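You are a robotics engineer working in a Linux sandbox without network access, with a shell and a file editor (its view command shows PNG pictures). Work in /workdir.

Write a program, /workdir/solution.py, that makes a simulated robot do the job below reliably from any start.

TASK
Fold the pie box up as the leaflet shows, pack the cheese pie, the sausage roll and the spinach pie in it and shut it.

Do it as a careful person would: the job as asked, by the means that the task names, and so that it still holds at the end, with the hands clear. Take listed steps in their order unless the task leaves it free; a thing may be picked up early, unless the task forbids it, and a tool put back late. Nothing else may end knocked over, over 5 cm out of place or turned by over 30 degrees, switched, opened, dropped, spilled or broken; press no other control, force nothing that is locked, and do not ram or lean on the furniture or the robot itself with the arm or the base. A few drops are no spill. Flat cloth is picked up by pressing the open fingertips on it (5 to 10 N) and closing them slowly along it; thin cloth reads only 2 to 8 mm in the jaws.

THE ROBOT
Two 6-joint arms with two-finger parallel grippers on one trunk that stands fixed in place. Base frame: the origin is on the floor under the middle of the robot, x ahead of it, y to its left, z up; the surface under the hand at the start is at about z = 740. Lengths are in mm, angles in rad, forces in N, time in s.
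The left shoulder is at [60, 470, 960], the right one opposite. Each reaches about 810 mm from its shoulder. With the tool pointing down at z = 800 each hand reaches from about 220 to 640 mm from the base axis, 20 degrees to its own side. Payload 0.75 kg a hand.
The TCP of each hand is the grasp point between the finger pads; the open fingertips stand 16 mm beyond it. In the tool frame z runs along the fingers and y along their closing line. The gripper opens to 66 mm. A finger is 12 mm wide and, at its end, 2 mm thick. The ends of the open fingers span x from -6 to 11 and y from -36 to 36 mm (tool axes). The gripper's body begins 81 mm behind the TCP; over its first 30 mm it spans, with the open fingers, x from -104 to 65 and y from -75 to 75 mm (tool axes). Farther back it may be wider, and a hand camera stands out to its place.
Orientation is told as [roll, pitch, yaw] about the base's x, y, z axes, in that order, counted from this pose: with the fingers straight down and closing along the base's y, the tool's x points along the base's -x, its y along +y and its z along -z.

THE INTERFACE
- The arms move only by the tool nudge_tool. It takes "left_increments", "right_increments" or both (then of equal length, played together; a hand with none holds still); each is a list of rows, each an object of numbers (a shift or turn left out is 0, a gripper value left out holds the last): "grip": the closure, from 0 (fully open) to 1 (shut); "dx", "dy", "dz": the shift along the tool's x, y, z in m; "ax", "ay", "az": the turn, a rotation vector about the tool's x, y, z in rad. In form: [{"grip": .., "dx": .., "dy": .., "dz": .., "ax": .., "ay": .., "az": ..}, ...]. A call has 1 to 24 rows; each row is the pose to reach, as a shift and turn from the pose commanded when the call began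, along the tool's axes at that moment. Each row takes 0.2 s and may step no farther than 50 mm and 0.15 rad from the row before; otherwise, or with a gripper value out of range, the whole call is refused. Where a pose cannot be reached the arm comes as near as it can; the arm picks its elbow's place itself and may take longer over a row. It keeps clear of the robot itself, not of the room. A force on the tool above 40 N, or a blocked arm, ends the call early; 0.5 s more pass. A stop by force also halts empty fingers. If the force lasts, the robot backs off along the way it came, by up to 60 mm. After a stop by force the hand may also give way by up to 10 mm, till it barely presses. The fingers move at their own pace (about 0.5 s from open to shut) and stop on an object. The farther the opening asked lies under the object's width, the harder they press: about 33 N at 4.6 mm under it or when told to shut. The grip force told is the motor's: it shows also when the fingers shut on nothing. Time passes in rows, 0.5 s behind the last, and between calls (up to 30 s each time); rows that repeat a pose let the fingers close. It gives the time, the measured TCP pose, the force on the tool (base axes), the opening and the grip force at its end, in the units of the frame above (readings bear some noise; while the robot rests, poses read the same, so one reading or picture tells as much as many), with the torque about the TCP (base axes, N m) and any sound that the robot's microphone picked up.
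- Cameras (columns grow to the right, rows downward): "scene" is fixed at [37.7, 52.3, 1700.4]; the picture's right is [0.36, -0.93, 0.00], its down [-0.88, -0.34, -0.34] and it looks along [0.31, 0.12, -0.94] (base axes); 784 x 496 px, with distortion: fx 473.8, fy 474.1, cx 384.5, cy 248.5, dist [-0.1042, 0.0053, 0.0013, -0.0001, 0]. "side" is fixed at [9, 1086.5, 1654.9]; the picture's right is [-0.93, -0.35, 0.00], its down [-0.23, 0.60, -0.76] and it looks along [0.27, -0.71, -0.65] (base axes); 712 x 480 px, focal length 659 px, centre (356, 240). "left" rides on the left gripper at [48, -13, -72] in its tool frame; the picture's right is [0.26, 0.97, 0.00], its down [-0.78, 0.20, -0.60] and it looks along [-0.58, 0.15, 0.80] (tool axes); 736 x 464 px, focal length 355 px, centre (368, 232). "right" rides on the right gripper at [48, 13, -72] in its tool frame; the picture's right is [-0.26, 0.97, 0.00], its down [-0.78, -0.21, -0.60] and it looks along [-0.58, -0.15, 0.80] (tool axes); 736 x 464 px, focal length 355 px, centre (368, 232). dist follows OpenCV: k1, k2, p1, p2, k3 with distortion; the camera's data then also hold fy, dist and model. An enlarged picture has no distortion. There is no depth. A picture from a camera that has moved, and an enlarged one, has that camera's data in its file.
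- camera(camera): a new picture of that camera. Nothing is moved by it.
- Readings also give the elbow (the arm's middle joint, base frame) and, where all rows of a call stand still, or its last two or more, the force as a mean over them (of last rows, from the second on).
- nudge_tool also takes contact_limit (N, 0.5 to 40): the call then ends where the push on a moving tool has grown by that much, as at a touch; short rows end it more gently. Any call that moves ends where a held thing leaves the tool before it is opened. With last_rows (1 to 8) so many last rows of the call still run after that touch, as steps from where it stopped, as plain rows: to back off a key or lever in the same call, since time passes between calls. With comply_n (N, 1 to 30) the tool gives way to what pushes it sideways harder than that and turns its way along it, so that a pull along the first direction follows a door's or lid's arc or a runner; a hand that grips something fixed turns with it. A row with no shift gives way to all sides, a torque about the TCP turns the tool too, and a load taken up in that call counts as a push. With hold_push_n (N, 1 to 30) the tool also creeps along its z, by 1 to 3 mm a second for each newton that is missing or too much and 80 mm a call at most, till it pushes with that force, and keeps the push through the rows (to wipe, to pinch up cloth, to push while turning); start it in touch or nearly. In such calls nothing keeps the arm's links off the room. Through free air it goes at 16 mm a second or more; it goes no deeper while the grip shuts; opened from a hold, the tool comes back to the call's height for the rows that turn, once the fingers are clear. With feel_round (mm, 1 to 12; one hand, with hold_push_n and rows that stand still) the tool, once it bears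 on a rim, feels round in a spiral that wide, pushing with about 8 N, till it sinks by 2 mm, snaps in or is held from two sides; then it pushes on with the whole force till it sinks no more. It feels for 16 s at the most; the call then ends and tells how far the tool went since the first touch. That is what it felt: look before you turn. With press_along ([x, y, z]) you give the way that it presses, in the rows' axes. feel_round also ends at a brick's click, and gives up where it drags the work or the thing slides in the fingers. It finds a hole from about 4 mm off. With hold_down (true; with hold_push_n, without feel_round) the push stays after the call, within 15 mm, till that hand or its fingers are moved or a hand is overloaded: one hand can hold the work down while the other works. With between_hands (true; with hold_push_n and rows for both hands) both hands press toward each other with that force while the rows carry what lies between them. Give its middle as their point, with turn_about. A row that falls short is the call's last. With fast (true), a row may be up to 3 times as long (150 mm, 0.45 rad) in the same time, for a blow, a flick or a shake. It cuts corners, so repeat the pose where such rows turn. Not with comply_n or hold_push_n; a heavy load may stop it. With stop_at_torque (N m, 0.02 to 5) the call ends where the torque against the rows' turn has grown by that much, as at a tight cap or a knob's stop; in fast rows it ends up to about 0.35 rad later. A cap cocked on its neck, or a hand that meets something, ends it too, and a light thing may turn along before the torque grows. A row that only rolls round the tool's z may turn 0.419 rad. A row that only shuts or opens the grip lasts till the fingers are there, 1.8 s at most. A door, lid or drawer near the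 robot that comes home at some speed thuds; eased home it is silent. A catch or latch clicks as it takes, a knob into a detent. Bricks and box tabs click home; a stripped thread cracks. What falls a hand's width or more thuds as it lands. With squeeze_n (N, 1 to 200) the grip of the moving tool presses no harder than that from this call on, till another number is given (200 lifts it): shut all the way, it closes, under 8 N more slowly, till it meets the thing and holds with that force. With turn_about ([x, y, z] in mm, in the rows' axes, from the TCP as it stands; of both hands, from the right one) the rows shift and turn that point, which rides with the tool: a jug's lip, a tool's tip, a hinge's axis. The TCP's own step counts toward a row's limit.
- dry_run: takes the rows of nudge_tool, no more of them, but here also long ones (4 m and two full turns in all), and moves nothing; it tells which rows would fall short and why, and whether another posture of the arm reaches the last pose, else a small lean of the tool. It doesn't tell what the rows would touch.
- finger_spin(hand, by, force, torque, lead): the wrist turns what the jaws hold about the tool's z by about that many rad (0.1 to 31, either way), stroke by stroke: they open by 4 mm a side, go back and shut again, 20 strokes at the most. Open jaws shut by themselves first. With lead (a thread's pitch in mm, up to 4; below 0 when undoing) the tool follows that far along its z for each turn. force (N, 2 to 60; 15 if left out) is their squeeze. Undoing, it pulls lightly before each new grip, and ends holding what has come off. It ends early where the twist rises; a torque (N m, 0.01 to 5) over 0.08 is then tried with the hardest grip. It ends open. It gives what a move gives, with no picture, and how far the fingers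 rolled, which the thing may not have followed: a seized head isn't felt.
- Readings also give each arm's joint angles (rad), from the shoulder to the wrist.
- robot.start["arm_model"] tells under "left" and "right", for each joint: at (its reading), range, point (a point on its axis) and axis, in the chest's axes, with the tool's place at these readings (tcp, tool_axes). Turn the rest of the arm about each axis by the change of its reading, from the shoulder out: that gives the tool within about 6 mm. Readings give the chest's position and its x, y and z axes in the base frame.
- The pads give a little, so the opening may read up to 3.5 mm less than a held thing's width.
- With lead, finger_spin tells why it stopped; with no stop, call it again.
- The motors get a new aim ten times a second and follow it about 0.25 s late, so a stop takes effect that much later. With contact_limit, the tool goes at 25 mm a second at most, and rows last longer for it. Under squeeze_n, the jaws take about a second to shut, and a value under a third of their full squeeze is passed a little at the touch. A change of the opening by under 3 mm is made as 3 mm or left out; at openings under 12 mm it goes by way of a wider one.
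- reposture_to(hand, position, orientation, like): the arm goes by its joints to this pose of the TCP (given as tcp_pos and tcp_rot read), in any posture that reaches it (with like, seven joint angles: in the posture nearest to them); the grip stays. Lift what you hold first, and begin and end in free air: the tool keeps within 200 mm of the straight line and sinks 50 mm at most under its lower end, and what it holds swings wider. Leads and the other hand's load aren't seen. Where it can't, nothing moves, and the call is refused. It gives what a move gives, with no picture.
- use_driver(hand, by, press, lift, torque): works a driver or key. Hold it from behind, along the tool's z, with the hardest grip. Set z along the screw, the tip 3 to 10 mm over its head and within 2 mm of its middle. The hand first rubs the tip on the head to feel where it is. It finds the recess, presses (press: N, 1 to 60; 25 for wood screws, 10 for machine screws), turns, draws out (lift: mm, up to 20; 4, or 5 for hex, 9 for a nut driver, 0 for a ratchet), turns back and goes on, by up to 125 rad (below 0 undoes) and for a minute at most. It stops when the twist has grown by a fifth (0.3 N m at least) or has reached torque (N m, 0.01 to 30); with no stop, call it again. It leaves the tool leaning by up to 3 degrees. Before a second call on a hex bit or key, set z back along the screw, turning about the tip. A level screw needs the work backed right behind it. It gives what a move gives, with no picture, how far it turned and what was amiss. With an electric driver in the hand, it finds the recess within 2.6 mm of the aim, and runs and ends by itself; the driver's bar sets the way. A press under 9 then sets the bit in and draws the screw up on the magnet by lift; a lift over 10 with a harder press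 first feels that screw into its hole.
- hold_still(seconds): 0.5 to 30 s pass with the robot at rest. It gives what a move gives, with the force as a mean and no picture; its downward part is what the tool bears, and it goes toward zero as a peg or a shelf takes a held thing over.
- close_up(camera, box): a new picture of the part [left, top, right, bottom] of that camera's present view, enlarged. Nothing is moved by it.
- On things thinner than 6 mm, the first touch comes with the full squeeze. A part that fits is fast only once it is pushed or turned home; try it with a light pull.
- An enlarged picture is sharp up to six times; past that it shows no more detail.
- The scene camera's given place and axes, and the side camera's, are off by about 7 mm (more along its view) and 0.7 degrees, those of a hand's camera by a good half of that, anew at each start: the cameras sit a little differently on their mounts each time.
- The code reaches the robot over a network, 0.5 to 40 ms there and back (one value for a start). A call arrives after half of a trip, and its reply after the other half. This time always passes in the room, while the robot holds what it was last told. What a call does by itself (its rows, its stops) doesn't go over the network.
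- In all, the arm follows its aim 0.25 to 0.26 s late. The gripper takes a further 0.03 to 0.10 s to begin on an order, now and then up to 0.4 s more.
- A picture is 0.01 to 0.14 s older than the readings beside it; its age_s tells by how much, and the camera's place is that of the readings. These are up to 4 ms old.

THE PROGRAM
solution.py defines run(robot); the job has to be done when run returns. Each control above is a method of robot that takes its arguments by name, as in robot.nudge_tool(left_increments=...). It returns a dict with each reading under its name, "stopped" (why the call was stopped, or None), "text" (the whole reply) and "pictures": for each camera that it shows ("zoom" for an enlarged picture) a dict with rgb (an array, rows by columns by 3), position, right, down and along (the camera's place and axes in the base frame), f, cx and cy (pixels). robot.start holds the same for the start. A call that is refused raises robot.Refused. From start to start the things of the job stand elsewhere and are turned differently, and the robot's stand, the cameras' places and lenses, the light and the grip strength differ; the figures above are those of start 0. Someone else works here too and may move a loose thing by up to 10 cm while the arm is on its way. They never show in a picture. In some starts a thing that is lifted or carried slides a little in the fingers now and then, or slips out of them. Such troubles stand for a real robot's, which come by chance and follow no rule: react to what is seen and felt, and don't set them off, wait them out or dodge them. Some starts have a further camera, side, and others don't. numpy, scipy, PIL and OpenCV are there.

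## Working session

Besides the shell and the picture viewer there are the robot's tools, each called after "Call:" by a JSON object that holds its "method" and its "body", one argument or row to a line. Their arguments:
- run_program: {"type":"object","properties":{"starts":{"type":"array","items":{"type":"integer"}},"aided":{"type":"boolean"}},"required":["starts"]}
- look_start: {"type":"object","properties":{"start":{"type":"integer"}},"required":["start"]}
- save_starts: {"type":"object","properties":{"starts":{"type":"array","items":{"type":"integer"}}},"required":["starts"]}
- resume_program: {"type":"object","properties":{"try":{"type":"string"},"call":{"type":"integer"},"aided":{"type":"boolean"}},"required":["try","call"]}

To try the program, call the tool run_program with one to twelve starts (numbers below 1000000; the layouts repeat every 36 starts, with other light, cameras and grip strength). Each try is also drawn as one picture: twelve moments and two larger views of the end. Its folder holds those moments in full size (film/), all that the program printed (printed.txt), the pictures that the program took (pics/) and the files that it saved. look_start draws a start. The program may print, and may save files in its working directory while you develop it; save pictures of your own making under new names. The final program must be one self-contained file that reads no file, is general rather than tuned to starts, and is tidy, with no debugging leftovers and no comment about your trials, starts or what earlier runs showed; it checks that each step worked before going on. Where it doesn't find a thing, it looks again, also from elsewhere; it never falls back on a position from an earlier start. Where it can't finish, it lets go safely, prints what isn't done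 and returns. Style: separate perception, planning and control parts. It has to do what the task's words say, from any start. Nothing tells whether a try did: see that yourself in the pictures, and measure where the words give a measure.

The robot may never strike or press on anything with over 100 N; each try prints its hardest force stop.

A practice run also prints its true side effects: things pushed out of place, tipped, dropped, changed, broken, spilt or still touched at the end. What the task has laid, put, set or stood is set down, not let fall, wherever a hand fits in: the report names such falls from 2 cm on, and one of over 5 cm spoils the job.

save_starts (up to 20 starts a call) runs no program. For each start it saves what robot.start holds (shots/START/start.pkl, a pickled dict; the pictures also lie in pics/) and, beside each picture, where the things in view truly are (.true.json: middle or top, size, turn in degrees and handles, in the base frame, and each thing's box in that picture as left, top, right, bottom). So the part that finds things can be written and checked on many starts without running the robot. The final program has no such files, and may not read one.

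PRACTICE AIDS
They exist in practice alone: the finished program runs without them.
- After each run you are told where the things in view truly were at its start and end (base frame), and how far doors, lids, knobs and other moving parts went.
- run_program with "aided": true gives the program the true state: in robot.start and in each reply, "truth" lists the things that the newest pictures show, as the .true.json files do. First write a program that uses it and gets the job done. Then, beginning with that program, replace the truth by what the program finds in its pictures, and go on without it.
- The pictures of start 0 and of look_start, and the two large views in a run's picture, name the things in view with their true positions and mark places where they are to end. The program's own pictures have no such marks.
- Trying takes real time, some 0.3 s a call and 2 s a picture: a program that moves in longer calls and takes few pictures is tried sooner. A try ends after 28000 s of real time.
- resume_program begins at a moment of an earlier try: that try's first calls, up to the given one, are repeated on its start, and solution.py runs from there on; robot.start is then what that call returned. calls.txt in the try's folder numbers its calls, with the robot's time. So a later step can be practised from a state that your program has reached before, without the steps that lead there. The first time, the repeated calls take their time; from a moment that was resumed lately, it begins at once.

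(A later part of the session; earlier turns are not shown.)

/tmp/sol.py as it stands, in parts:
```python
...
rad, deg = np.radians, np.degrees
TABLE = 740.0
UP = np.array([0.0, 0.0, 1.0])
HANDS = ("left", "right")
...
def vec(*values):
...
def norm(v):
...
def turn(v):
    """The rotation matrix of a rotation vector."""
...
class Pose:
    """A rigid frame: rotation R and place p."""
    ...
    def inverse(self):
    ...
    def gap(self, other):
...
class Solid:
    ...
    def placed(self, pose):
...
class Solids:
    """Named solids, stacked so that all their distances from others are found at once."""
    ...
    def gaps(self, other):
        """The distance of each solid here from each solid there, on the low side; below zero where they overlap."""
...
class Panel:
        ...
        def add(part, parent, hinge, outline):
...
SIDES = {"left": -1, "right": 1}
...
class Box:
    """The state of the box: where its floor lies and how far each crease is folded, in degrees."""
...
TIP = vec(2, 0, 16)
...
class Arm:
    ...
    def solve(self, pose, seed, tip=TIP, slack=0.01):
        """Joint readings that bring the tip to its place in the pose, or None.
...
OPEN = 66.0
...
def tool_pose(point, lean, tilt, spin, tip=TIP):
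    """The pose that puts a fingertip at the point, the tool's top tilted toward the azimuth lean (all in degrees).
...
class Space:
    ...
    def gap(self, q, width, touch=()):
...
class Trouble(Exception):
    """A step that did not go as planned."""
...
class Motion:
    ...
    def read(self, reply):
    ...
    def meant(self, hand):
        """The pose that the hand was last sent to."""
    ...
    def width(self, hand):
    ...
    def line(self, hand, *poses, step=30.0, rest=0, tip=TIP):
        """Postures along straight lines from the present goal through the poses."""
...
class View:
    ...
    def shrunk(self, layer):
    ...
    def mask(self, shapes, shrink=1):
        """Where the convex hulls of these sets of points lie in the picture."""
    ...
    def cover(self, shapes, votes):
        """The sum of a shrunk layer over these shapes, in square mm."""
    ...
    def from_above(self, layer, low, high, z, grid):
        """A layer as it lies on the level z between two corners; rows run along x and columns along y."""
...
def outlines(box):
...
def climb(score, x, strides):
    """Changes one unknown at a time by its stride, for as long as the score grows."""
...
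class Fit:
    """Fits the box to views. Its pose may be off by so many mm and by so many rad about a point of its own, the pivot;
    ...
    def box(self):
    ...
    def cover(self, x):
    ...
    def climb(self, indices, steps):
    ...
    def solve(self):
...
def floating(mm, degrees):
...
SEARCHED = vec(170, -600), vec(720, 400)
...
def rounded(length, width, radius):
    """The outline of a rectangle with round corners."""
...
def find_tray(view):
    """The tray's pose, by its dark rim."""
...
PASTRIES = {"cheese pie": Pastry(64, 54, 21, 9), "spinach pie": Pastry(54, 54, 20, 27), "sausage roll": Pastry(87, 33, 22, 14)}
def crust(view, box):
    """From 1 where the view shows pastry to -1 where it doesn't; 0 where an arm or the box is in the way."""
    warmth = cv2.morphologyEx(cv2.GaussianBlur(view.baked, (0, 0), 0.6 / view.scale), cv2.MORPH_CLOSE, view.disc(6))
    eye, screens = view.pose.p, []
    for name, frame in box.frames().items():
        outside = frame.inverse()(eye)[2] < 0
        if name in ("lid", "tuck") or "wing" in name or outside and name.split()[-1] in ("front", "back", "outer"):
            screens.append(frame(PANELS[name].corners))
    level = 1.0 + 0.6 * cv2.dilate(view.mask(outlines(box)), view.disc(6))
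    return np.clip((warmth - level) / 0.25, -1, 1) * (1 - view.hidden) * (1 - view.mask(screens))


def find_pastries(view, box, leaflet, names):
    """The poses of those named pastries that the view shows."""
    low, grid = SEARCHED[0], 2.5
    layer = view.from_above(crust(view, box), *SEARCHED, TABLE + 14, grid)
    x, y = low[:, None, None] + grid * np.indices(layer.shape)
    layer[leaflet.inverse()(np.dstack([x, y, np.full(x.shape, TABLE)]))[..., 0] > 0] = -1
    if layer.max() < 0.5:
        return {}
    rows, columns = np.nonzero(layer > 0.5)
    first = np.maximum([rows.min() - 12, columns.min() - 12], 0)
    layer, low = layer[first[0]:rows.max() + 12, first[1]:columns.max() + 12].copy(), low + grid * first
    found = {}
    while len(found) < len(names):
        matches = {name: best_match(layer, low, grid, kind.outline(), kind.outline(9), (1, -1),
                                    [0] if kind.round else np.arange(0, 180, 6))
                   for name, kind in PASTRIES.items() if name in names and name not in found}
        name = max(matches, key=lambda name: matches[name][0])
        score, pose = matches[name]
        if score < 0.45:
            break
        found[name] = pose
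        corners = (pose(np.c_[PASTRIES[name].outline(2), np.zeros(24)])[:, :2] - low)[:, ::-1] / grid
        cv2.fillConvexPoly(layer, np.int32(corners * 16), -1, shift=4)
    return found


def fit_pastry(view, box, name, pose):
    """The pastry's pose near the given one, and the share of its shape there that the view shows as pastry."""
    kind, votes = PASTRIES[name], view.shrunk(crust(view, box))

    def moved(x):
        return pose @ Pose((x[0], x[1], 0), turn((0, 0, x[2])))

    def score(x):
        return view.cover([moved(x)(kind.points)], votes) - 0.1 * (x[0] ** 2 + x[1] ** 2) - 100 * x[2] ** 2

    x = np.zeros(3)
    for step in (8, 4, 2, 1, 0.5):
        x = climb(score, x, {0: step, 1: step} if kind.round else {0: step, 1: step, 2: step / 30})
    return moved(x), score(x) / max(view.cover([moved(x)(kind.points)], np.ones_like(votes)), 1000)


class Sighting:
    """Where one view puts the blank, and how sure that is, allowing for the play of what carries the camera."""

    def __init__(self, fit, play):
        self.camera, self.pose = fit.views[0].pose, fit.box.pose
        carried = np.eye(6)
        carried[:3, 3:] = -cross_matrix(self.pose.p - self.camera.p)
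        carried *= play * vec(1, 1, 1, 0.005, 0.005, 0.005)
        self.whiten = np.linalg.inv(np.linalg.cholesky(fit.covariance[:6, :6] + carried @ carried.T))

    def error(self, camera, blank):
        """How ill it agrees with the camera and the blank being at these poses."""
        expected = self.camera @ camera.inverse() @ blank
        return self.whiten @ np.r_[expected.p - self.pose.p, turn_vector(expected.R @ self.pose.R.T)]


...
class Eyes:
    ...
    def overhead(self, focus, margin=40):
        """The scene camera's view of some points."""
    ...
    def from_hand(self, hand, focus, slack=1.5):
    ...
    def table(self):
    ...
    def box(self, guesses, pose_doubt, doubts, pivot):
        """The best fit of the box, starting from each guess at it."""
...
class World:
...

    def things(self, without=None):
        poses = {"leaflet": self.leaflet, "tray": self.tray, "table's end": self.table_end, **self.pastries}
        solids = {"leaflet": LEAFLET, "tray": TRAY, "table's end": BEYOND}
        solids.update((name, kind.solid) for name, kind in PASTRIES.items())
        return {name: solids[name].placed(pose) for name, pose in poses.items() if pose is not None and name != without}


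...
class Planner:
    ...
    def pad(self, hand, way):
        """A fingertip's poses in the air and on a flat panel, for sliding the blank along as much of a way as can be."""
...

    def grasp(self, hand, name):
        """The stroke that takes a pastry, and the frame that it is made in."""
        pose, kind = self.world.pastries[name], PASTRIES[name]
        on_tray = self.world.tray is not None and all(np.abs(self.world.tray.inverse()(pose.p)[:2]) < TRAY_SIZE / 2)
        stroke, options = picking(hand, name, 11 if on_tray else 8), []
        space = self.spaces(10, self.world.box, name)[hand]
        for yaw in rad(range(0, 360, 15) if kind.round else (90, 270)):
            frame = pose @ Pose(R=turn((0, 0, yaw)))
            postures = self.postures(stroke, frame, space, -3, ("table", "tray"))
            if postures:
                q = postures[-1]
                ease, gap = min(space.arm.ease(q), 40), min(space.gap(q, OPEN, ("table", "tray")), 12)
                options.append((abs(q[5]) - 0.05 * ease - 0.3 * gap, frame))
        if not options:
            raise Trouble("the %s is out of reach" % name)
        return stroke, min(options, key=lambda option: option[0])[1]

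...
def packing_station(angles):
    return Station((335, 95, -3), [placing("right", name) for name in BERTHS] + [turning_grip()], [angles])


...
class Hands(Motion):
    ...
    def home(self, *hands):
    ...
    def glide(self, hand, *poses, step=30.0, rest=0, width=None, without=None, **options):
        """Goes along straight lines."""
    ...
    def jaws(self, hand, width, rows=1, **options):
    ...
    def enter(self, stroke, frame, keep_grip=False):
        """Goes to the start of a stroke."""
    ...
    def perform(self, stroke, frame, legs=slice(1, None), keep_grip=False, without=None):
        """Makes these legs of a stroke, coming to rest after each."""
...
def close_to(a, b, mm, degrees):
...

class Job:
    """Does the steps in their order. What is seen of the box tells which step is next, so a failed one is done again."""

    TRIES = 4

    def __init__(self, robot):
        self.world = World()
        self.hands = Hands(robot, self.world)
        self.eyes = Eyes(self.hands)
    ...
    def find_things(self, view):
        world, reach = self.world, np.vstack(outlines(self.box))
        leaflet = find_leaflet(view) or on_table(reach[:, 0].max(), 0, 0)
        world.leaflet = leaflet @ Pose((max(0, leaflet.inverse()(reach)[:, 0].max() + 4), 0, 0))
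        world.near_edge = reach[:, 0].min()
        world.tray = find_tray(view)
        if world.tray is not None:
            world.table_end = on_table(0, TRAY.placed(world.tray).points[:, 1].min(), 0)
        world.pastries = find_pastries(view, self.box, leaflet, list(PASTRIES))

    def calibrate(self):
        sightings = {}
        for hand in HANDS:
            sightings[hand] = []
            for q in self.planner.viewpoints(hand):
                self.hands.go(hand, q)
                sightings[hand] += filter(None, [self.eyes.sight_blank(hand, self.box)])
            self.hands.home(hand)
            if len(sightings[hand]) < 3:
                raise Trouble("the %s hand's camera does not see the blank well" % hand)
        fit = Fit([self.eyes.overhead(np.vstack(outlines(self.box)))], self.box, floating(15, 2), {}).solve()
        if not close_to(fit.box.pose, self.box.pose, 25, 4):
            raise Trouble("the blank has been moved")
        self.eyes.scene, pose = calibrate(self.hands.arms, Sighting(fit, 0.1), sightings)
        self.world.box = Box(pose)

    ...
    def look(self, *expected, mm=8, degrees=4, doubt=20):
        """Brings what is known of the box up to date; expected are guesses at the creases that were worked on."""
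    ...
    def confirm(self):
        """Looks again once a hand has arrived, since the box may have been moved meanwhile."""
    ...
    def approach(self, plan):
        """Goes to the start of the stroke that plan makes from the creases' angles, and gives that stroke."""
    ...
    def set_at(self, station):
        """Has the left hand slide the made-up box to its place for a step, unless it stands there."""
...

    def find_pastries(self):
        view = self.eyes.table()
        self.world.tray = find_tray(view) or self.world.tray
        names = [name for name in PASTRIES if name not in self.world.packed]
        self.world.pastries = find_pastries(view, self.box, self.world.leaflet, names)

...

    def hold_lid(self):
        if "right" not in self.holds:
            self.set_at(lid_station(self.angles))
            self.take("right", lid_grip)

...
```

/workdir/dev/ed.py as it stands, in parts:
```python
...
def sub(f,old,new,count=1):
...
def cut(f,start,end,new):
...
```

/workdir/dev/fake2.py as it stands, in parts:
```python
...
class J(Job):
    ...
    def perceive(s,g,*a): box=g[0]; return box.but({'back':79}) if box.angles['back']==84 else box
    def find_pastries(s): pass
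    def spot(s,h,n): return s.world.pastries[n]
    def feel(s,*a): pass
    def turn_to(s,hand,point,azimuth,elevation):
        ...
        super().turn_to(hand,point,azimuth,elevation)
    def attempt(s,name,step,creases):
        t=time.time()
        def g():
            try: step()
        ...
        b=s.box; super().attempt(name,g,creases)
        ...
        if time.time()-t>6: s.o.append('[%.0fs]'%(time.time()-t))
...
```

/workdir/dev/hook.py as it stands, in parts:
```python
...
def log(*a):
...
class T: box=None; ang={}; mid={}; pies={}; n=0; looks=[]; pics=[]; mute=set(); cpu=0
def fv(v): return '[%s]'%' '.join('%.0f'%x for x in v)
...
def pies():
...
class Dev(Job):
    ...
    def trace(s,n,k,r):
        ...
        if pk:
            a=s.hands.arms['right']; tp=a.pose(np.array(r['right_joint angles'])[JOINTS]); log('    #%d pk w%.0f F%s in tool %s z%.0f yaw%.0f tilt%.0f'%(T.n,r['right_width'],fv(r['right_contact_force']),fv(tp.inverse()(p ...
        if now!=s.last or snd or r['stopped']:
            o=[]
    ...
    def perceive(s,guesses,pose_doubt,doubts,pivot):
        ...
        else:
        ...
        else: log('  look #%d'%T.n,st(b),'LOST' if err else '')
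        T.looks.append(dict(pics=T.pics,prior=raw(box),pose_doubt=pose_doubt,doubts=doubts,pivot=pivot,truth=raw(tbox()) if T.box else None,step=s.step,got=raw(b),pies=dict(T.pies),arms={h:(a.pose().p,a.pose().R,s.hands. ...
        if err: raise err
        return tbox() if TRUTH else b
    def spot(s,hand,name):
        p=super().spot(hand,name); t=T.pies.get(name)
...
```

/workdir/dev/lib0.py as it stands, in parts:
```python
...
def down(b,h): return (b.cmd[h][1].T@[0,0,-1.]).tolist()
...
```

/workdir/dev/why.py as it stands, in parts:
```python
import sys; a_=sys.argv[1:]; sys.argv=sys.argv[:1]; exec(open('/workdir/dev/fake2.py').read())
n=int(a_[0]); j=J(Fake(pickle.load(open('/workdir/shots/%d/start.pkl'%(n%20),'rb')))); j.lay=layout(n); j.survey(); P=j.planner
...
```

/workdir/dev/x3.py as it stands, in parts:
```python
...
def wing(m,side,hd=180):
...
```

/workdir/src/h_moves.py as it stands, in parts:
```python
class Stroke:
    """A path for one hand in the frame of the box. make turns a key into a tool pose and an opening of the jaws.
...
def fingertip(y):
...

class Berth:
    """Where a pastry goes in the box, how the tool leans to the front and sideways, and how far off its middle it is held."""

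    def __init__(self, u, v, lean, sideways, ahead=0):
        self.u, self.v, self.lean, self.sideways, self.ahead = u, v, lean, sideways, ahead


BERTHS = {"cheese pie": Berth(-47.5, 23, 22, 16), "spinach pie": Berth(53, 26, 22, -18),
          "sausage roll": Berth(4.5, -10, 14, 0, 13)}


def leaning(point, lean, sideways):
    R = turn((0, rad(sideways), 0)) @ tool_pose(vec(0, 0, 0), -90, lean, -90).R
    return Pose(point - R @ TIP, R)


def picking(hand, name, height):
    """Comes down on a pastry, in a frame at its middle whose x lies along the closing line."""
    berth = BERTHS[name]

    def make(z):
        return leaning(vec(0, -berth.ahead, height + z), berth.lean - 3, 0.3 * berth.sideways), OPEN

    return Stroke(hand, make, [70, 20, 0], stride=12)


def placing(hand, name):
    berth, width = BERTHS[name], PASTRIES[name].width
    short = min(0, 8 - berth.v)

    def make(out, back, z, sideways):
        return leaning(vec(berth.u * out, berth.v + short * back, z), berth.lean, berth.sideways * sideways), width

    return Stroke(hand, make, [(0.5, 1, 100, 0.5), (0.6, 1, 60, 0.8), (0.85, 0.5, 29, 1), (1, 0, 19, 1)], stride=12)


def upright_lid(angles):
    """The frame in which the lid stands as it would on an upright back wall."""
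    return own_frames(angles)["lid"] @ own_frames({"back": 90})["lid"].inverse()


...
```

View /tmp/m.png

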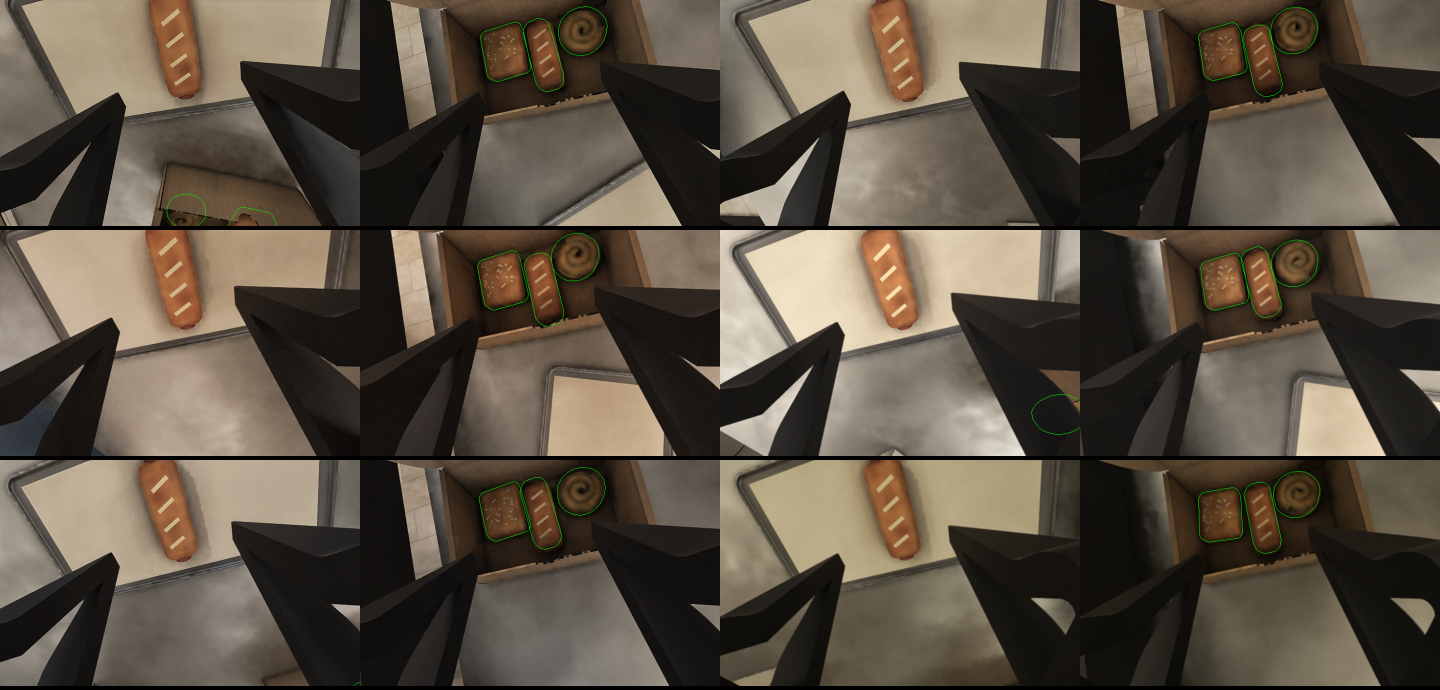

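```bash
cd /workdir && sed -i 's/T.looks.append(dict(pics=T.pics,/T.looks.append(dict(pics=list(T.pics),/' dev/hook.py; ./st 70:13 "right back ear" 2 | cut -c1-150 | head -30; grep -a -n "left the tool\|slid\|slip" runs/0[67]*_start*/calls.txt | head; sed -n 1,161p src/e_motion.py
```

```text
070_start13
== fold the right back ear in  #165 t290 cpu23 box(426,234,-108) FW=85 BW=78 LBE=4 RBE=-7
 #170 l[-34 -66 45] w1 F[-0 1 3] box(427,233,-109) FW=86 
 #171 l[-35 -62 45] w1 F[-0 -2 1] box(427,233,-108) FW=90 
 #172 l[-23 -68 48] w2 F[0 3 1] box(393,179,-103) z13 tilt9 FW=81 BW=72 
  look #174 v2 ag0.88/343 0.6s d[0 -1 -5] r[5 -1 1] FW+6 BW-5
!! fold the right back ear in: the box has not come along carry<fold_ear
 #175 l[-25 -57 48] w2 F[-6 -3 15] box(395,162,-101) z3 tilt3 FW=95 
 #176 l[-20 -63 38] w28 F[-1 -2 1] box(394,162,-102) z5 tilt2 FW=86 BW=74 
== fold the right back ear in  #181 t311 cpu25 box(394,162,-102) z5 tilt2 FW=86 BW=74 LBE=4 RBE=-7
 #186 l[-34 -64 39] w1 F[-1 -1 2] box(395,161,-102) z5 tilt2  LBE~0
 #187 l[-34 -61 39] w1 F[-1 -3 1] box(393,161,-102) z5 tilt2 FW=90 
 #188 l[-33 -62 39] w1 F[0 0 1] box(391,159,-103) z48 tilt18 LT=9 LI=8 
 #191 r[181 99 37] w30 F[4 -2 -1] box(390,159,-102) z47 tilt19 RBE=-6
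 #192 r[138 92 15] w30 F[5 -2 0] box(390,159,-103) z47 tilt19 
 #193 r[140 75 20] w30 F[-5 3 0] box(390,159,-103) z47 tilt19 BW=82 RBE=4
 #194 r[134 51 26] w30 F[-5 2 -0] box(390,159,-102) z47 tilt19 BW=90 RBE=22
 #195 r[117 32 29] w30 F[7 -0 -1] box(390,160,-102) z47 tilt19 RBE=56
 #196 r[88 28 30] w30 F[7 -2 -2] box(390,160,-102) z46 tilt19 BW=84 RBE=106
 #197 r[60 47 22] w30 F[8 -3 -1] box(390,160,-102) z46 tilt18 BW=70 RBE=158
 #198 box(390,160,-102) z46 tilt18 BW=67 
 #199 r[89 9 53] w30 F[-7 1 2] box(389,160,-102) z46 tilt18 BW=66 LT=8 RBE=95
 #200 r[124 -16 87] w0 F[-6 1 0] box(389,160,-102) z46 tilt18 RBE=94


class Trouble(Exception):
    """A step that did not go as planned."""


STIFFNESS = 2.0


class Motion:
    """Moves the arms along paths of true tool poses, making up for the joints' sag and friction."""

    def __init__(self, robot):
        self.robot = robot
        self.arms = {h: Arm(h, robot.start) for h in HANDS}
        self.clicks = 0
        self.read(robot.start)
        self.aim, self.goal, self.way, self.sure = {}, {}, {}, {}
        for hand in HANDS:
            self.forget(hand)
            self.sure[hand] = False

    def read(self, reply):
        self.reply = reply
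        self.clicks += reply["text"].count("click")
        for hand, arm in self.arms.items():
            arm.q = arm.refined(np.array(reply[hand + "_joint angles"])[JOINTS], reply[hand + "_tcp_pos"])
        return reply

    def forget(self, hand):
        """Takes the arm's command to be where the arm is."""
        arm = self.arms[hand]
        self.aim[hand], self.goal[hand], self.way[hand] = arm.nominal(arm.q), arm.q.copy(), np.zeros(6)
        self.sure[hand] = False

    def pose(self, hand):
        return self.arms[hand].pose()

    def meant(self, hand):
        """The pose that the hand was last sent to."""
        return self.arms[hand].pose(self.goal[hand])

    def force(self, hand):
        return np.array(self.reply[hand + "_contact_force"], float)

    def width(self, hand):
        return self.reply[hand + "_width"]

    def postures(self, hand, poses, tip=TIP, slack=0.06, seed=None):
        arm, result = self.arms[hand], [self.goal[hand] if seed is None else seed]
        for pose in poses:
            q = arm.solve(pose, result[-1], tip, slack)
            if q is None:
                raise Trouble("the %s hand cannot reach %s" % (hand, np.round(pose.p)))
            result.append(q)
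        return result[1:]

    def command(self, hand, q):
        """The pose to command so that the arm goes on to the posture."""
        arm = self.arms[hand]
        self.way[hand] = np.clip(self.way[hand] + (q - self.goal[hand]) / 0.004, -1, 1)
        self.goal[hand] = q
        low, high = arm.limits.T
        return arm.nominal(np.clip(q - arm.lag(q, self.way[hand]), low + 0.005, high - 0.005))

    def play(self, rows, grip=None, press=None, **options):
        """Plays rows of joint postures, {hand: [q]}; tells why the call was stopped, if it was."""
        count = max(len(r) for r in rows.values())
        for first in range(0, count, 24):
            request, played = {}, {}
            for hand, postures in rows.items():
                played[hand] = [(self.goal[hand], self.aim[hand])]
                for i in range(first, min(first + 24, count)):
                    q = postures[min(i, len(postures) - 1)]
                    played[hand].append((q, self.within_step(played[hand][-1][1], self.command(hand, q))))
                closures = np.broadcast_to((grip or {}).get(hand), count)[first:]
                request[hand + "_increments"] = [self.row(hand, pose, closure)
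                                                 for (_, pose), closure in zip(played[hand][1:], closures)]
                if press is not None:
                    options["press_along"] = (self.aim[hand].R.T @ press).tolist()
            reply = self.read(self.robot.nudge_tool(**request, **options))
            self.follow(played, press, options.get("hold_push_n", 0))
            if reply["stopped"]:
                return reply["stopped"]
        return None

    def follow(self, played, press, push):
        """Works out where the last call has left the commands."""
        stop = self.reply["stopped"] or ""
        on_line = "lies on the row's line" in stop
        for hand, arm in self.arms.items():
            if "force" in stop and not on_line or hand + " hand out of reach" in self.reply["text"]:
                self.forget(hand)
            elif hand in played:
                now = arm.nominal(arm.q)
                self.aim[hand] = played[hand][-1][1]
                if stop:
                    marks = [pose for _, pose in played[hand]]
                    between = [a.toward(b, s) for a, b in zip(marks, marks[1:]) for s in np.linspace(0, 1, 9)]
                    self.aim[hand] = min(between, key=lambda pose: norm(pose.p - now.p))
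                    self.goal[hand], self.sure[hand] = arm.q.copy(), False
                if press is not None:
                    crept = press * ((now.p - arm.nominal(self.goal[hand]).p) @ press)
                    self.aim[hand] += crept + press * push / STIFFNESS
                    q = arm.solve(self.meant(hand) + crept, self.goal[hand], slack=0.3)
                    self.goal[hand], self.sure[hand] = arm.q.copy() if q is None else q, False

    @staticmethod
    def within_step(start, pose):
        shift, angle = start.gap(pose)
        return start.toward(pose, min(1.0, 49 / max(shift, 1e-9), 0.147 / max(angle, 1e-9)))

    def row(self, hand, pose, grip):
        step = self.aim[hand].inverse() @ pose
        values = np.r_[step.p / 1000, turn_vector(step.R)]
        row = {key: float(v) for key, v in zip(("dx", "dy", "dz", "ax", "ay", "az"), values)}
        if grip is not None:
            row["grip"] = float(grip)
        return row

    def regain(self, hand):
        """In free air: sets the command anew in absolute terms, once it is no longer known exactly."""
        if not self.sure[hand]:
            self.reposture(hand, self.goal[hand])

    def reposture(self, hand, q):
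        pose = self.command(hand, q)
        angles = Rotation.from_matrix(pose.R @ FINGERS_DOWN).as_euler("xyz")
        self.read(self.robot.reposture_to(hand=hand, position=pose.p.tolist(), orientation=angles.tolist(),
                                          like=np.insert(q, 2, 0).tolist()))
        self.aim[hand], self.sure[hand] = pose, True

    def line(self, hand, *poses, step=30.0, rest=0, tip=TIP):
        """Postures along straight lines from the present goal through the poses."""
        path, start = [], self.meant(hand)
        for pose in poses:
            shift, angle = start.gap(pose)
            count = max(1, int(np.ceil(max(shift / step, angle / 0.12))))
            path += [start.toward(pose, (i + 1) / count) for i in range(count)]
            start = pose
        return self.postures(hand, path + [start] * rest, tip)

    def swing(self, hand, *goals):
        """Postures along straight lines in joint space."""
        arm, path = self.arms[hand], []
        start = self.goal[hand]
        for goal in goals:
            marks = [arm.nominal(start + (goal - start) * s) for s in np.linspace(0, 1, 13)]
            gaps = np.array([a.gap(b) for a, b in zip(marks, marks[1:])])
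            effort = np.r_[0, np.cumsum(np.maximum(gaps[:, 0] / 38, gaps[:, 1] / 0.125) + 1e-6)]
            count = int(np.ceil(effort[-1]))
            shares = np.interp(np.linspace(0, effort[-1], count + 1)[1:], effort, np.linspace(0, 1, 13))
            path += [start + (goal - start) * s for s in shares]
            start = goal
        return path

    def move(self, hand, *poses, step=30.0, rest=0, grip=None, **options):
        return self.play({hand: self.line(hand, *poses, step=step, rest=rest)}, {hand: grip}, **options)

    def wait(self, seconds):
        self.read(self.robot.hold_still(seconds=seconds))
```

```bash
cd /workdir && sed -n 170,177p runs/070_start13/calls.txt | cut -c1-220; ./st 70:11,12,14,15,16 "right back ear" 1 | grep -a -m12 "tilt" | cut -c1-130; python3 dev/showlook.py 70:13 174; ls runs/070_start13
```

```text
170 295.7 s nudge_tool
171 296.6 s nudge_tool
172 300.3 s nudge_tool
173 300.3 s close_up
174 300.4 s close_up
175 302.9 s nudge_tool
176 304.1 s nudge_tool
177 305.4 s nudge_tool
 #161 l[-37 -64 47] w1 F[-1 3 -1] box(392,156,-103) z37 tilt14 LT=8 LI=5 
 #164 r[182 88 42] w30 F[4 -3 -1] box(391,156,-102) z37 tilt15 LT=7 
 #166 r[140 65 21] w30 F[-5 2 -1] box(391,157,-102) z37 tilt15 BW=88 RBE=4
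 #167 r[134 42 23] w30 F[-6 3 -1] box(391,157,-102) z38 tilt15 FW=91 BW=94 RBE=24
 #168 r[117 26 28] w30 F[6 0 -1] box(391,158,-101) z37 tilt15 FW=90 RBE=60
 #169 r[89 20 28] w30 F[8 -1 0] box(391,158,-101) z37 tilt14 BW=86 RBE=109
 #170 r[61 42 20] w30 F[7 -3 -0] box(391,158,-101) z37 tilt14 BW=66 RBE=156
 #171 box(391,157,-101) z37 tilt14 FW=89 BW=65 
 #172 r[88 3 53] w30 F[-7 2 -0] box(391,157,-101) z37 tilt14 BW=64 LT=6 RBE=94
 #167 l[-34 -53 44] w1 F[-1 4 -2] box(381,160,-102) z41 tilt15 LT=8 LI=7 
 #170 r[185 98 40] w30 F[5 -2 -0] box(380,160,-101) z41 tilt17 
 #171 r[144 93 18] w30 F[5 -2 0] box(379,160,-101) z41 tilt16 LT=7 RBE=-6
calls.txt
film
film.png
log.txt
pics
printed.txt
rec.pkl
solution.py
```

View /tmp/look.png

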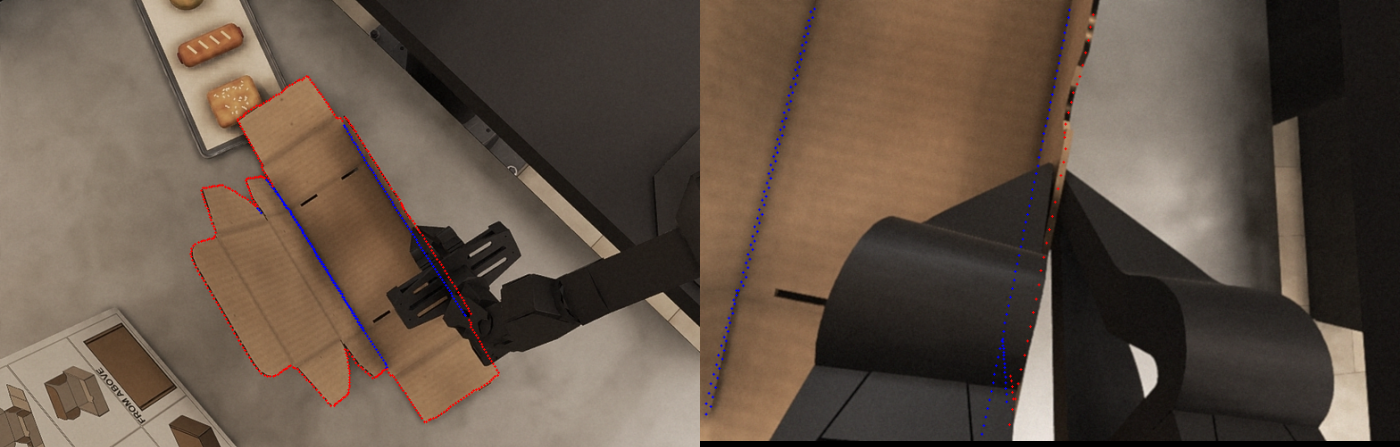

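```bash
cd /workdir && cat > /tmp/e2.py <<'EOF'
exec(open('/workdir/dev/ed.py').read())
cut('h_','class Berth:','def upright_lid(','''class Berth:
    """Where the fingertips bring a pastry in the box, how the tool leans to the front and sideways there,
    and how far ahead of its middle the pastry is held."""

    def __init__(self, u, v, z, lean, sideways, ahead=0):
        self.u, self.v, self.z, self.lean, self.sideways, self.ahead = u, v, z, lean, sideways, ahead
        self.pose = Pose((u, v + ahead, 2), turn((0, 0, np.pi / 2)))


BERTHS = {"cheese pie": Berth(-47.5, 23, 19, 22, 16), "sausage roll": Berth(7, -13, 14, 14, 12, 17),
          "spinach pie": Berth(54.5, 26, 19, 22, -18)}
ON_TOP = Berth(0, 0, 40, 14, 0)
BETWEEN_WINGS = 76.0


def leaning(point, lean, sideways, tip=TIP):
    R = turn((0, rad(sideways), 0)) @ tool_pose(vec(0, 0, 0), -90, lean, -90).R
    return Pose(point - R @ tip, R)


def picking(hand, name, height):
    """Comes down on a pastry, in a frame at its middle whose x lies along the closing line."""
    berth = BERTHS[name]

    def make(z):
        return leaning(vec(0, -berth.ahead, height + z), berth.lean - 3, 0.3 * berth.sideways), OPEN

    return Stroke(hand, make, [70, 20, 0], stride=12)


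def placing(hand, name, berth):
    """Lowers a pastry to its berth. The last key lets go of it, and the lower finger hardly moves as it does."""
    def make(out, back, above, sideways, loose):
        point = vec(berth.u * out + 2.5 * loose * np.sign(berth.sideways), berth.v + back * min(0, 8 - berth.v), berth.z + above)
        return leaning(point, berth.lean, berth.sideways * sideways), PASTRIES[name].width + 3 * loose

    keys = [(0.5, 1, 100 - berth.z, 0.5, 0), (0.6, 1, 41, 0.8, 0), (0.85, 0.5, 10, 1, 0), (1, 0, 0, 1, 0), (1, 0, 0, 1, 1)]
    return Stroke(hand, make, keys, stride=12)


def nudging(hand, side, v):
    """One finger goes down the inside of a side wall and pushes what lies there out of the way of the lid's wing."""
    s = SIDES[side]
    below = np.sign(leaning(vec(0, 0, 0), 22, 0).R[0, 1]) * s

    def make(u, z):
        return leaning(vec(s * u, np.clip(v, -12, 24), z), 22, -28 * s, fingertip(below * 23)), 46

    return Stroke(hand, make, [(60, 100), (72, 50), (84, 40), (84, 11), (BETWEEN_WINGS - 3, 11), (78, 14), (72, 50), (60, 100)])


''')
sub('i_','[placing("right", name) for name in BERTHS]','[placing("right", *pair) for pair in BERTHS.items()]')
sub('i_','''    def grasp(self, hand, name):''','''    def berth(self, name):
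        """The pastry's own berth, unless another has come to lie there."""
        own = Solids({name: PASTRIES[name].solid.placed(BERTHS[name].pose)})
        others = [Solids({other: PASTRIES[other].solid.placed(pose)}) for other, pose in self.world.packed.items()]
        return ON_TOP if any(own.gaps(other).min() < -12 for other in others) else BERTHS[name]

    def grasp(self, hand, name):''')
sub('i_','''    def things(self, without=None):''','''    def outermost(self, side):
        """The point of the packed pastries that is nearest to a side wall."""
        rims = np.vstack([pose(PASTRIES[name].points) for name, pose in self.packed.items()])
        return rims[(SIDES[side] * rims[:, 0]).argmax()]

    def things(self, without=None):''')

cut('g_','def fit_pastry(','class Sighting:','''def fit_pastries(view, box, poses):
    """The poses near the given ones at which the view shows those pastries; what it doesn't show there is left out."""
    votes = view.shrunk(crust(view, box))

    def moved(x):
        return {name: pose @ Pose((dx, dy, 0), turn((0, 0, spin / 30)))
                for (name, pose), (dx, dy, spin) in zip(poses.items(), x.reshape(-1, 3))}

    def score(x):
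        return view.cover([pose(PASTRIES[name].points) for name, pose in moved(x).items()], votes) - 0.1 * x @ x

    def shown(shape):
        return view.cover([shape], votes) > 0.3 * max(view.cover([shape], np.ones_like(votes)), 1000)

    x = np.zeros(3 * len(poses))
    for step in (8, 4, 2, 1, 0.5):
        x = climb(score, x, dict.fromkeys(range(len(x)), step))
    return {name: pose for name, pose in moved(x).items() if shown(pose(PASTRIES[name].points))}


''')
sub('g_','''    return np.clip((warmth - level) / 0.25, -1, 1) * (1 - view.hidden) * (1 - view.mask(screens))''',
'''    votes = np.clip((warmth - level) / 0.25, -1, 1) * (1 - view.hidden) * (1 - view.mask(screens))
    return np.pad(votes[4:-4, 4:-4], 4)''')

cut('k_','    def find_pastries(self):','    def hold_lid(self):','''    def find_pastry(self, name):
        """Looks from above and, failing that, with the right hand's camera into the box, at the tray and around the box."""
        world, view = self.world, self.eyes.table()
        names = [other for other in PASTRIES if other not in world.packed]
        world.tray = find_tray(view) or world.tray
        world.pastries = find_pastries(view, world, names)
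        tray = [] if world.tray is None else [self.box.pose.inverse()(world.tray.p)]
        for point in [(0, 12, 20), *tray, (0, -170, 0), (190, -60, 0), (-170, -100, 0), (150, 170, 0)]:
            if name in world.pastries:
                break
            self.turn_to("right", point, -90, 62)
            view = self.eyes.from_hand("right", self.box.pose(np.add(point, rounded(300, 200, 0) @ np.eye(2, 3))))
            world.pastries.update(find_pastries(view, world, names))
        if name not in world.pastries:
            raise Trouble("it is not to be seen")

    def spot(self, hand, poses):
        """Where the hand's camera shows the pastries that should be at about these poses."""
        focus = np.vstack([pose(PASTRIES[name].points * (2.5, 2.5, 1)) for name, pose in poses.items()])
        return fit_pastries(self.eyes.from_hand(hand, focus), self.box, poses)

    def pack(self, name):
        hand, world = "right", self.world
        self.set_at(packing_station(self.angles))
        self.hands.home(*HANDS)
        self.find_pastry(name)
        place = self.box.pose.inverse() @ world.pastries[name]
        if np.all(np.abs(place.p[:2]) < (80, 50)):
            del world.pastries[name]
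        else:
            self.pick_up(hand, name)
            place = self.lay_in(hand, name)
        world.packed[name] = place
        self.inspect_packing(hand, name)

    def pick_up(self, hand, name):
        hands, world = self.hands, self.world
        stroke, frame = self.planner.grasp(hand, name)
        hands.enter(stroke, frame)
        before = world.pastries[name]
        now = self.spot(hand, {name: before}).get(name)
        if now is None or norm(now.p - before.p) > 12 or not PASTRIES[name].round and before.gap(now)[1] > rad(15):
            raise Trouble("it has been moved")
        frame = frame + (now.p - before.p) if PASTRIES[name].round else now @ before.inverse() @ frame
        del world.pastries[name]
        hands.perform(stroke, frame)
        hands.jaws(hand, OPEN)
        self.carried = stroke, frame
        hands.jaws(hand, 0, 8, squeeze_n=4)
        hands.glide(hand, hands.meant(hand) + 90 * UP, step=20)
        self.feel(hand, name)

    def lay_in(self, hand, name):
        """Puts the held pastry in the box and gives its pose there."""
        hands, berth = self.hands, self.planner.berth(name)
        stroke = placing(hand, name, berth)
        hands.enter(stroke, self.box.pose, keep_grip=True)
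        self.confirm()
        self.feel(hand, name)
        hands.perform(stroke, self.box.pose, slice(1, -1), keep_grip=True)
        self.feel(hand, name)
        self.carried = None
        hands.perform(stroke, self.box.pose, slice(-1, None))
        hands.jaws(hand, stroke.keys[-1][1], 3)
        hands.glide(hand, hands.meant(hand) @ Pose((0, 0, -25)), self.box.pose @ stroke.start, step=15, squeeze_n=200)
        return berth.pose + (20 * UP if berth is ON_TOP else 0)

    def feel(self, hand, name):
        if not -16 < self.hands.width(hand) - PASTRIES[name].width < 6:
            raise Trouble("it is not in the jaws as it should be")

    def inspect_packing(self, hand, name):
        """Sees that a pastry lies in the box, and that none lies where the lid's wings come down."""
        world = self.world
        self.turn_to(hand, (0, 12, 20), -90, 62)
        self.look()
        seen = self.spot(hand, {other: self.box.pose @ pose for other, pose in world.packed.items()})
        world.packed.update((other, self.box.pose.inverse() @ pose) for other, pose in seen.items())
        if name not in seen:
            del world.packed[name]
            raise Trouble("it does not lie in the box where it should")
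        for side in SIDES if len(world.packed) == len(BERTHS) else ():
            u, v, _ = world.outermost(side)
            if SIDES[side] * u > BETWEEN_WINGS:
                stroke = nudging(hand, side, v)
                self.hands.perform(self.approach(lambda angles: stroke), self.box.pose)

''')
sub('k_','''        world.pastries = find_pastries(view, self.box, leaflet, list(PASTRIES))''','''        world.pastries = find_pastries(view, world, list(PASTRIES))''')
sub('k_','''        sightings = {}
        for hand in HANDS:''','''        def overview():
            return Fit([self.eyes.overhead(np.vstack(outlines(self.box)))], self.box, floating(15, 2), {}).solve()

        before, sightings = overview(), {}
        for hand in HANDS:''')
sub('k_','''        fit = Fit([self.eyes.overhead(np.vstack(outlines(self.box)))], self.box, floating(15, 2), {}).solve()
        if not close_to(fit.box.pose, self.box.pose, 25, 4):''','''        fit = overview()
        if not close_to(fit.box.pose, before.box.pose, 4, 1):''')
sub('g_','''def find_pastries(view, box, leaflet, names):
    """The poses of those named pastries that the view shows."""
    low, grid = SEARCHED[0], 2.5
    layer = view.from_above(crust(view, box), *SEARCHED, TABLE + 14, grid)
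    x, y = low[:, None, None] + grid * np.indices(layer.shape)
    layer[leaflet.inverse()(''','''def find_pastries(view, world, names):
    """The poses of those named pastries that the view shows, leaving aside the ones that are packed."""
    low, grid = SEARCHED[0], 2.5
    packed = [(world.box.pose @ pose)(PASTRIES[name].points) for name, pose in world.packed.items()]
    layer = view.from_above(crust(view, world.box) * (1 - view.mask(packed)), *SEARCHED, TABLE + 14, grid)
    x, y = low[:, None, None] + grid * np.indices(layer.shape)
    layer[world.leaflet.inverse()(''')
cut('/workdir/dev/hook.py','    def spot(s,hand,name):','    def attempt(','''    def spot(s,hand,poses):
        r=super().spot(hand,poses); o=[]
        for name in poses:
            t=T.pies.get(name); p=r.get(name)
            if t and p:
                inb=name in s.world.packed; A,B=(s.box.pose,T.box) if inb else (Pose(),Pose())
                o.append('%s %s %+.0f'%(name[:2],fv((A.inverse()(p.p)-B.inverse()(t['centre']))[:2]),0 if name[1]=='p' else (deg(Box(p).yaw)-t['yaw']+90)%180-90))
            else: o.append(name[:2]+' unseen')
        log('  spot #%d'%T.n,*o); return r
    def inspect_packing(s,hand,name):
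        super().inspect_packing(hand,name); log('  packed',*['%.1f'%s.world.outermost(x)[0] for x in SIDES],pies() if T.box else '')
''')
sub('/workdir/dev/hook.py',"pk['yaw'],pk['tilt']))","pk['yaw'],pk['tilt']),fv(T.box.inverse()(tp(TIP))),pies())")
sub('/workdir/dev/fake2.py','''    def find_pastries(s): pass
    def spot(s,h,n): return s.world.pastries[n]''','''    def find_pastry(s,n): pass
    def spot(s,h,poses): return poses''')
EOF
python3 /tmp/e2.py && V=1 ./fk 0 3 6 9
```

```text
0 y276 ty41 views right 4 ft(322,276,-76) rbw(427,267,-104) [6s] frbei(385,150,-102) rrs(370,140,-92) sbwu(368,155,-83) flbei(392,148,-85) rls(392,148,-85) ralls(405,150,-72) pcp(335,95,-3) [9s] fllw(385,150,-86) sl(375,149,-86) t729 cpu37
6 y111 ty-128 ft(361,111,-65) rbw(427,195,-104) frbei(385,150,-102) rrs(370,140,-92) sbwu(368,155,-83) flbei(392,148,-85) rls(392,148,-85) ralls(405,150,-72) pcp(347,83,-3) fllw(385,150,-86) sl(375,149,-86) t733 cpu21
3 y175 ty-5 views right 4 ft(343,175,-70) rbw(427,243,-104) frbei(385,150,-102) rrs(370,140,-92) sbwu(368,155,-83) flbei(392,148,-85) rls(392,148,-85) ralls(405,150,-72) pcp(347,83,-3) fllw(385,150,-86) sl(375,149,-86) t724 cpu22
9 y315 ty97 views right 4 ft(384,315,-69) rbw(403,231,-108) frbei(385,150,-102) rrs(370,140,-92) sbwu(356,155,-83) [21s] flbei(368,160,-93) rls(368,160,-93) ralls(369,174,-72) [7s] pcp(335,95,-3) [8s] fllw(373,174,-90) sl(363,174,-90) t744 cpu56
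```

```bash
cd /workdir && cat > /tmp/e3.py <<'EOF'
exec(open('/workdir/dev/ed.py').read())
sub('k_','''at the tray and around the box."""''','''at the tray and around the box.

        Gives the pastry's pose in the frame of the box, or None.
        """''')
sub('k_','''        if name not in world.pastries:
            raise Trouble("it is not to be seen")

    def spot(''','''        return self.box.pose.inverse() @ world.pastries[name] if name in world.pastries else None

    def spot(''')
sub('k_','''        self.find_pastry(name)
        place = self.box.pose.inverse() @ world.pastries[name]
        if np.all(np.abs(place.p[:2]) < (80, 50)):
            del world.pastries[name]
        else:
            self.pick_up(hand, name)
            place = self.lay_in(hand, name)
        world.packed[name] = place
        self.inspect_packing(hand, name)
''','''        place = self.find_pastry(name)
        if place is None:
            raise Trouble("it is not to be seen")
        if not in_box(place):
            self.pick_up(hand, name)
            place = self.lay_in(hand, name)
        self.inspect_packing(hand, name, place)
''')
cut('k_','    def inspect_packing(','        for side in SIDES if len(','''    def inspect_packing(self, hand, name, place):
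        """Sees that a pastry lies in the box, and that none lies where the lid's wings come down."""
        world = self.world
        self.turn_to(hand, (0, 12, 20), -90, 62)
        self.look()
        seen = self.spot(hand, {other: self.box.pose @ pose for other, pose in {**world.packed, name: place}.items()})
        if name not in seen:
            place = self.find_pastry(name) or place
            if not in_box(place):
                raise Trouble("it has not stayed in the box")
        world.pastries.pop(name, None)
        world.packed[name] = place
        world.packed.update((other, self.box.pose.inverse() @ pose) for other, pose in seen.items())
''')
sub('k_','''class Job:''','''def in_box(place):
    return abs(place.p[0]) < 80 and abs(place.p[1]) < 50


class Job:''')
sub('/workdir/dev/hook.py','''def inspect_packing(s,hand,name):
        super().inspect_packing(hand,name)''','''def inspect_packing(s,hand,name,place):
        super().inspect_packing(hand,name,place)''')
sub('/workdir/dev/hook.py','inb=name in s.world.packed;','inb=in_box(s.box.pose.inverse()@p);')
sub('/workdir/dev/fake2.py','def find_pastry(s,n): pass','def find_pastry(s,n): return s.box.pose.inverse()@s.world.pastries[n]')
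EOF
python3 /tmp/e3.py && ./fk 0 3 && echo "BETWEEN_WINGS=72.0" > /tmp/w.py && ./mk from=70:16:322 with=/tmp/w.py
```

```text
0 y276 ty41 views right 4 [8s] t729 cpu29
3 y175 ty-5 views right 4 t724 cpu23
```

Call:
{"method": "resume_program", "body": {
  "try": "070_start16",
  "call": 322,
  "aided": true
}}

```text
start 16: the program ran to its end; ended at 931 s after 224 calls; force stops 0; side effects: pb cheese broken; pb spinach broken; picture: runs/071_start16/film.png
truly, at the start (base frame, mm): pie box middle [308.0, 130.0, 741.0], turned -88.0 degrees; cheese pie middle [277.0, -251.0, 754.0], turned -101.0 degrees; pie box inside top [312.0, 130.0, 742.0], turned -88.0 degrees; sausage roll middle [363.0, -268.0, 755.0], turned -101.0 degrees; spinach pie middle [449.0, -284.0, 754.0], turned -101.0 degrees; pastry tray middle [363.0, -268.0, 744.0], turned -101.0 degrees; pie box right inner wall middle [316.0, -61.0, 741.0], turned to 0.0 degrees (shut 90.0, open 0.0); pie box right outer wall middle [313.0, 7.0, 741.0], turned to -0.0 degrees (shut 90.0, open 0.0); pie box right front ear middle [224.0, 12.0, 741.0], turned to -0.0 degrees (shut 90.0, open 0.0); pie box right wall top middle [315.0, -27.0, 741.0], turned to 0.0 degrees (shut 90.0, open 0.0); pie box front wall middle [218.0, 126.0, 741.0], turned to 0.0 degrees (shut 90.0, open 0.0); pie box right back ear middle [402.0, 19.0, 741.0], turned to 0.0 degrees (shut 90.0, open 0.0); pie box back wall middle [398.0, 134.0, 741.0], turned to -0.0 degrees (shut 90.0, open 0.0); pie box right lid wing middle [494.0, 31.0, 741.0], turned to 0.0 degrees (shut 90.0, open 0.0); pie box left front ear middle [214.0, 240.0, 741.0], turned to -0.0 degrees (shut 90.0, open 0.0); pie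 box left outer wall middle [303.0, 253.0, 741.0], turned to -0.0 degrees (shut 90.0, open 0.0)
truly, at the end (base frame, mm): pie box middle [389.0, 157.0, 741.0], turned -85.0 degrees; cheese pie middle [407.0, 211.0, 750.0], turned 4.0 degrees; pie box inside top [393.0, 158.0, 742.0], turned -85.0 degrees; sausage roll middle [395.0, 165.0, 753.0], turned 6.0 degrees; spinach pie middle [420.0, 103.0, 750.0], turned 57.0 degrees; pie box left wall top middle [381.0, 246.0, 805.0], turned to 88.5 degrees (shut 90.0, open 0.0); pie box left lid wing middle [379.0, 238.0, 791.0], turned to 92.0 degrees (shut 90.0, open 0.0); pie box left outer wall middle [381.0, 248.0, 773.0], turned to 89.6 degrees (shut 90.0, open 0.0); pie box left front ear middle [348.0, 243.0, 772.0], turned to 89.5 degrees (shut 90.0, open 0.0); pie box left inner wall middle [381.0, 243.0, 774.0], turned to 90.8 degrees (shut 90.0, open 0.0); pie box left back ear middle [413.0, 249.0, 772.0], turned to 89.5 degrees (shut 90.0, open 0.0); pastry tray middle [363.0, -268.0, 744.0], turned -101.0 degrees; dehumidifier fan middle [480.0, -740.0, 910.0], turned to -0.0 degrees (shut 0.0, open 360.0); pie box lid middle [391.0, 158.0, 814.0], turned to 81.2 degrees (shut 90.0, open 0.0); pie box tuck flap middle [334.0, 152.0, 795.0], turned to 96.5 degrees (shut 90.0, open 0.0); pie box front wall middle [330.0, 152.0, 773.0], turned to 89.4 degrees (shut 90.0, open 0.0)
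truly, parts that move: pie box right inner wall turns from 90 (shut) to 0 (open) degrees: 0 at the start, 0 to 107.5 on the way, 89.6 at the end; pie box right outer wall turns from 90 (shut) to 0 (open) degrees: -0 at the start, -4.4 to 90.4 on the way, 89.6 at the end; pie box right front ear turns from 90 (shut) to 0 (open) degrees: -0 at the start, -6.8 to 155.1 on the way, 89.5 at the end; pie box right wall top turns from 90 (shut) to 0 (open) degrees: 0 at the start, -0.1 to 103.1 on the way, 89.7 at the end; pie box front wall turns from 90 (shut) to 0 (open) degrees: 0 at the start, 0 to 144.1 on the way, 89.4 at the end; pie box right back ear turns from 90 (shut) to 0 (open) degrees: 0 at the start, -21.4 to 157.5 on the way, 89.5 at the end; pie box back wall turns from 90 (shut) to 0 (open) degrees: -0 at the start, -0 to 148.1 on the way, 89.3 at the end; pie box right lid wing turns from 90 (shut) to 0 (open) degrees: 0 at the start, -1.5 to 151.3 on the way, 89 at the end
Could not pack the spinach pie: the right hand cannot reach [389.  99. 753.]
Could not fold the lid's right wing: stopped in row 1 (right hand): the held thing left the tool; the commanded pose is now the measured one
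Not done: shut the lid
```

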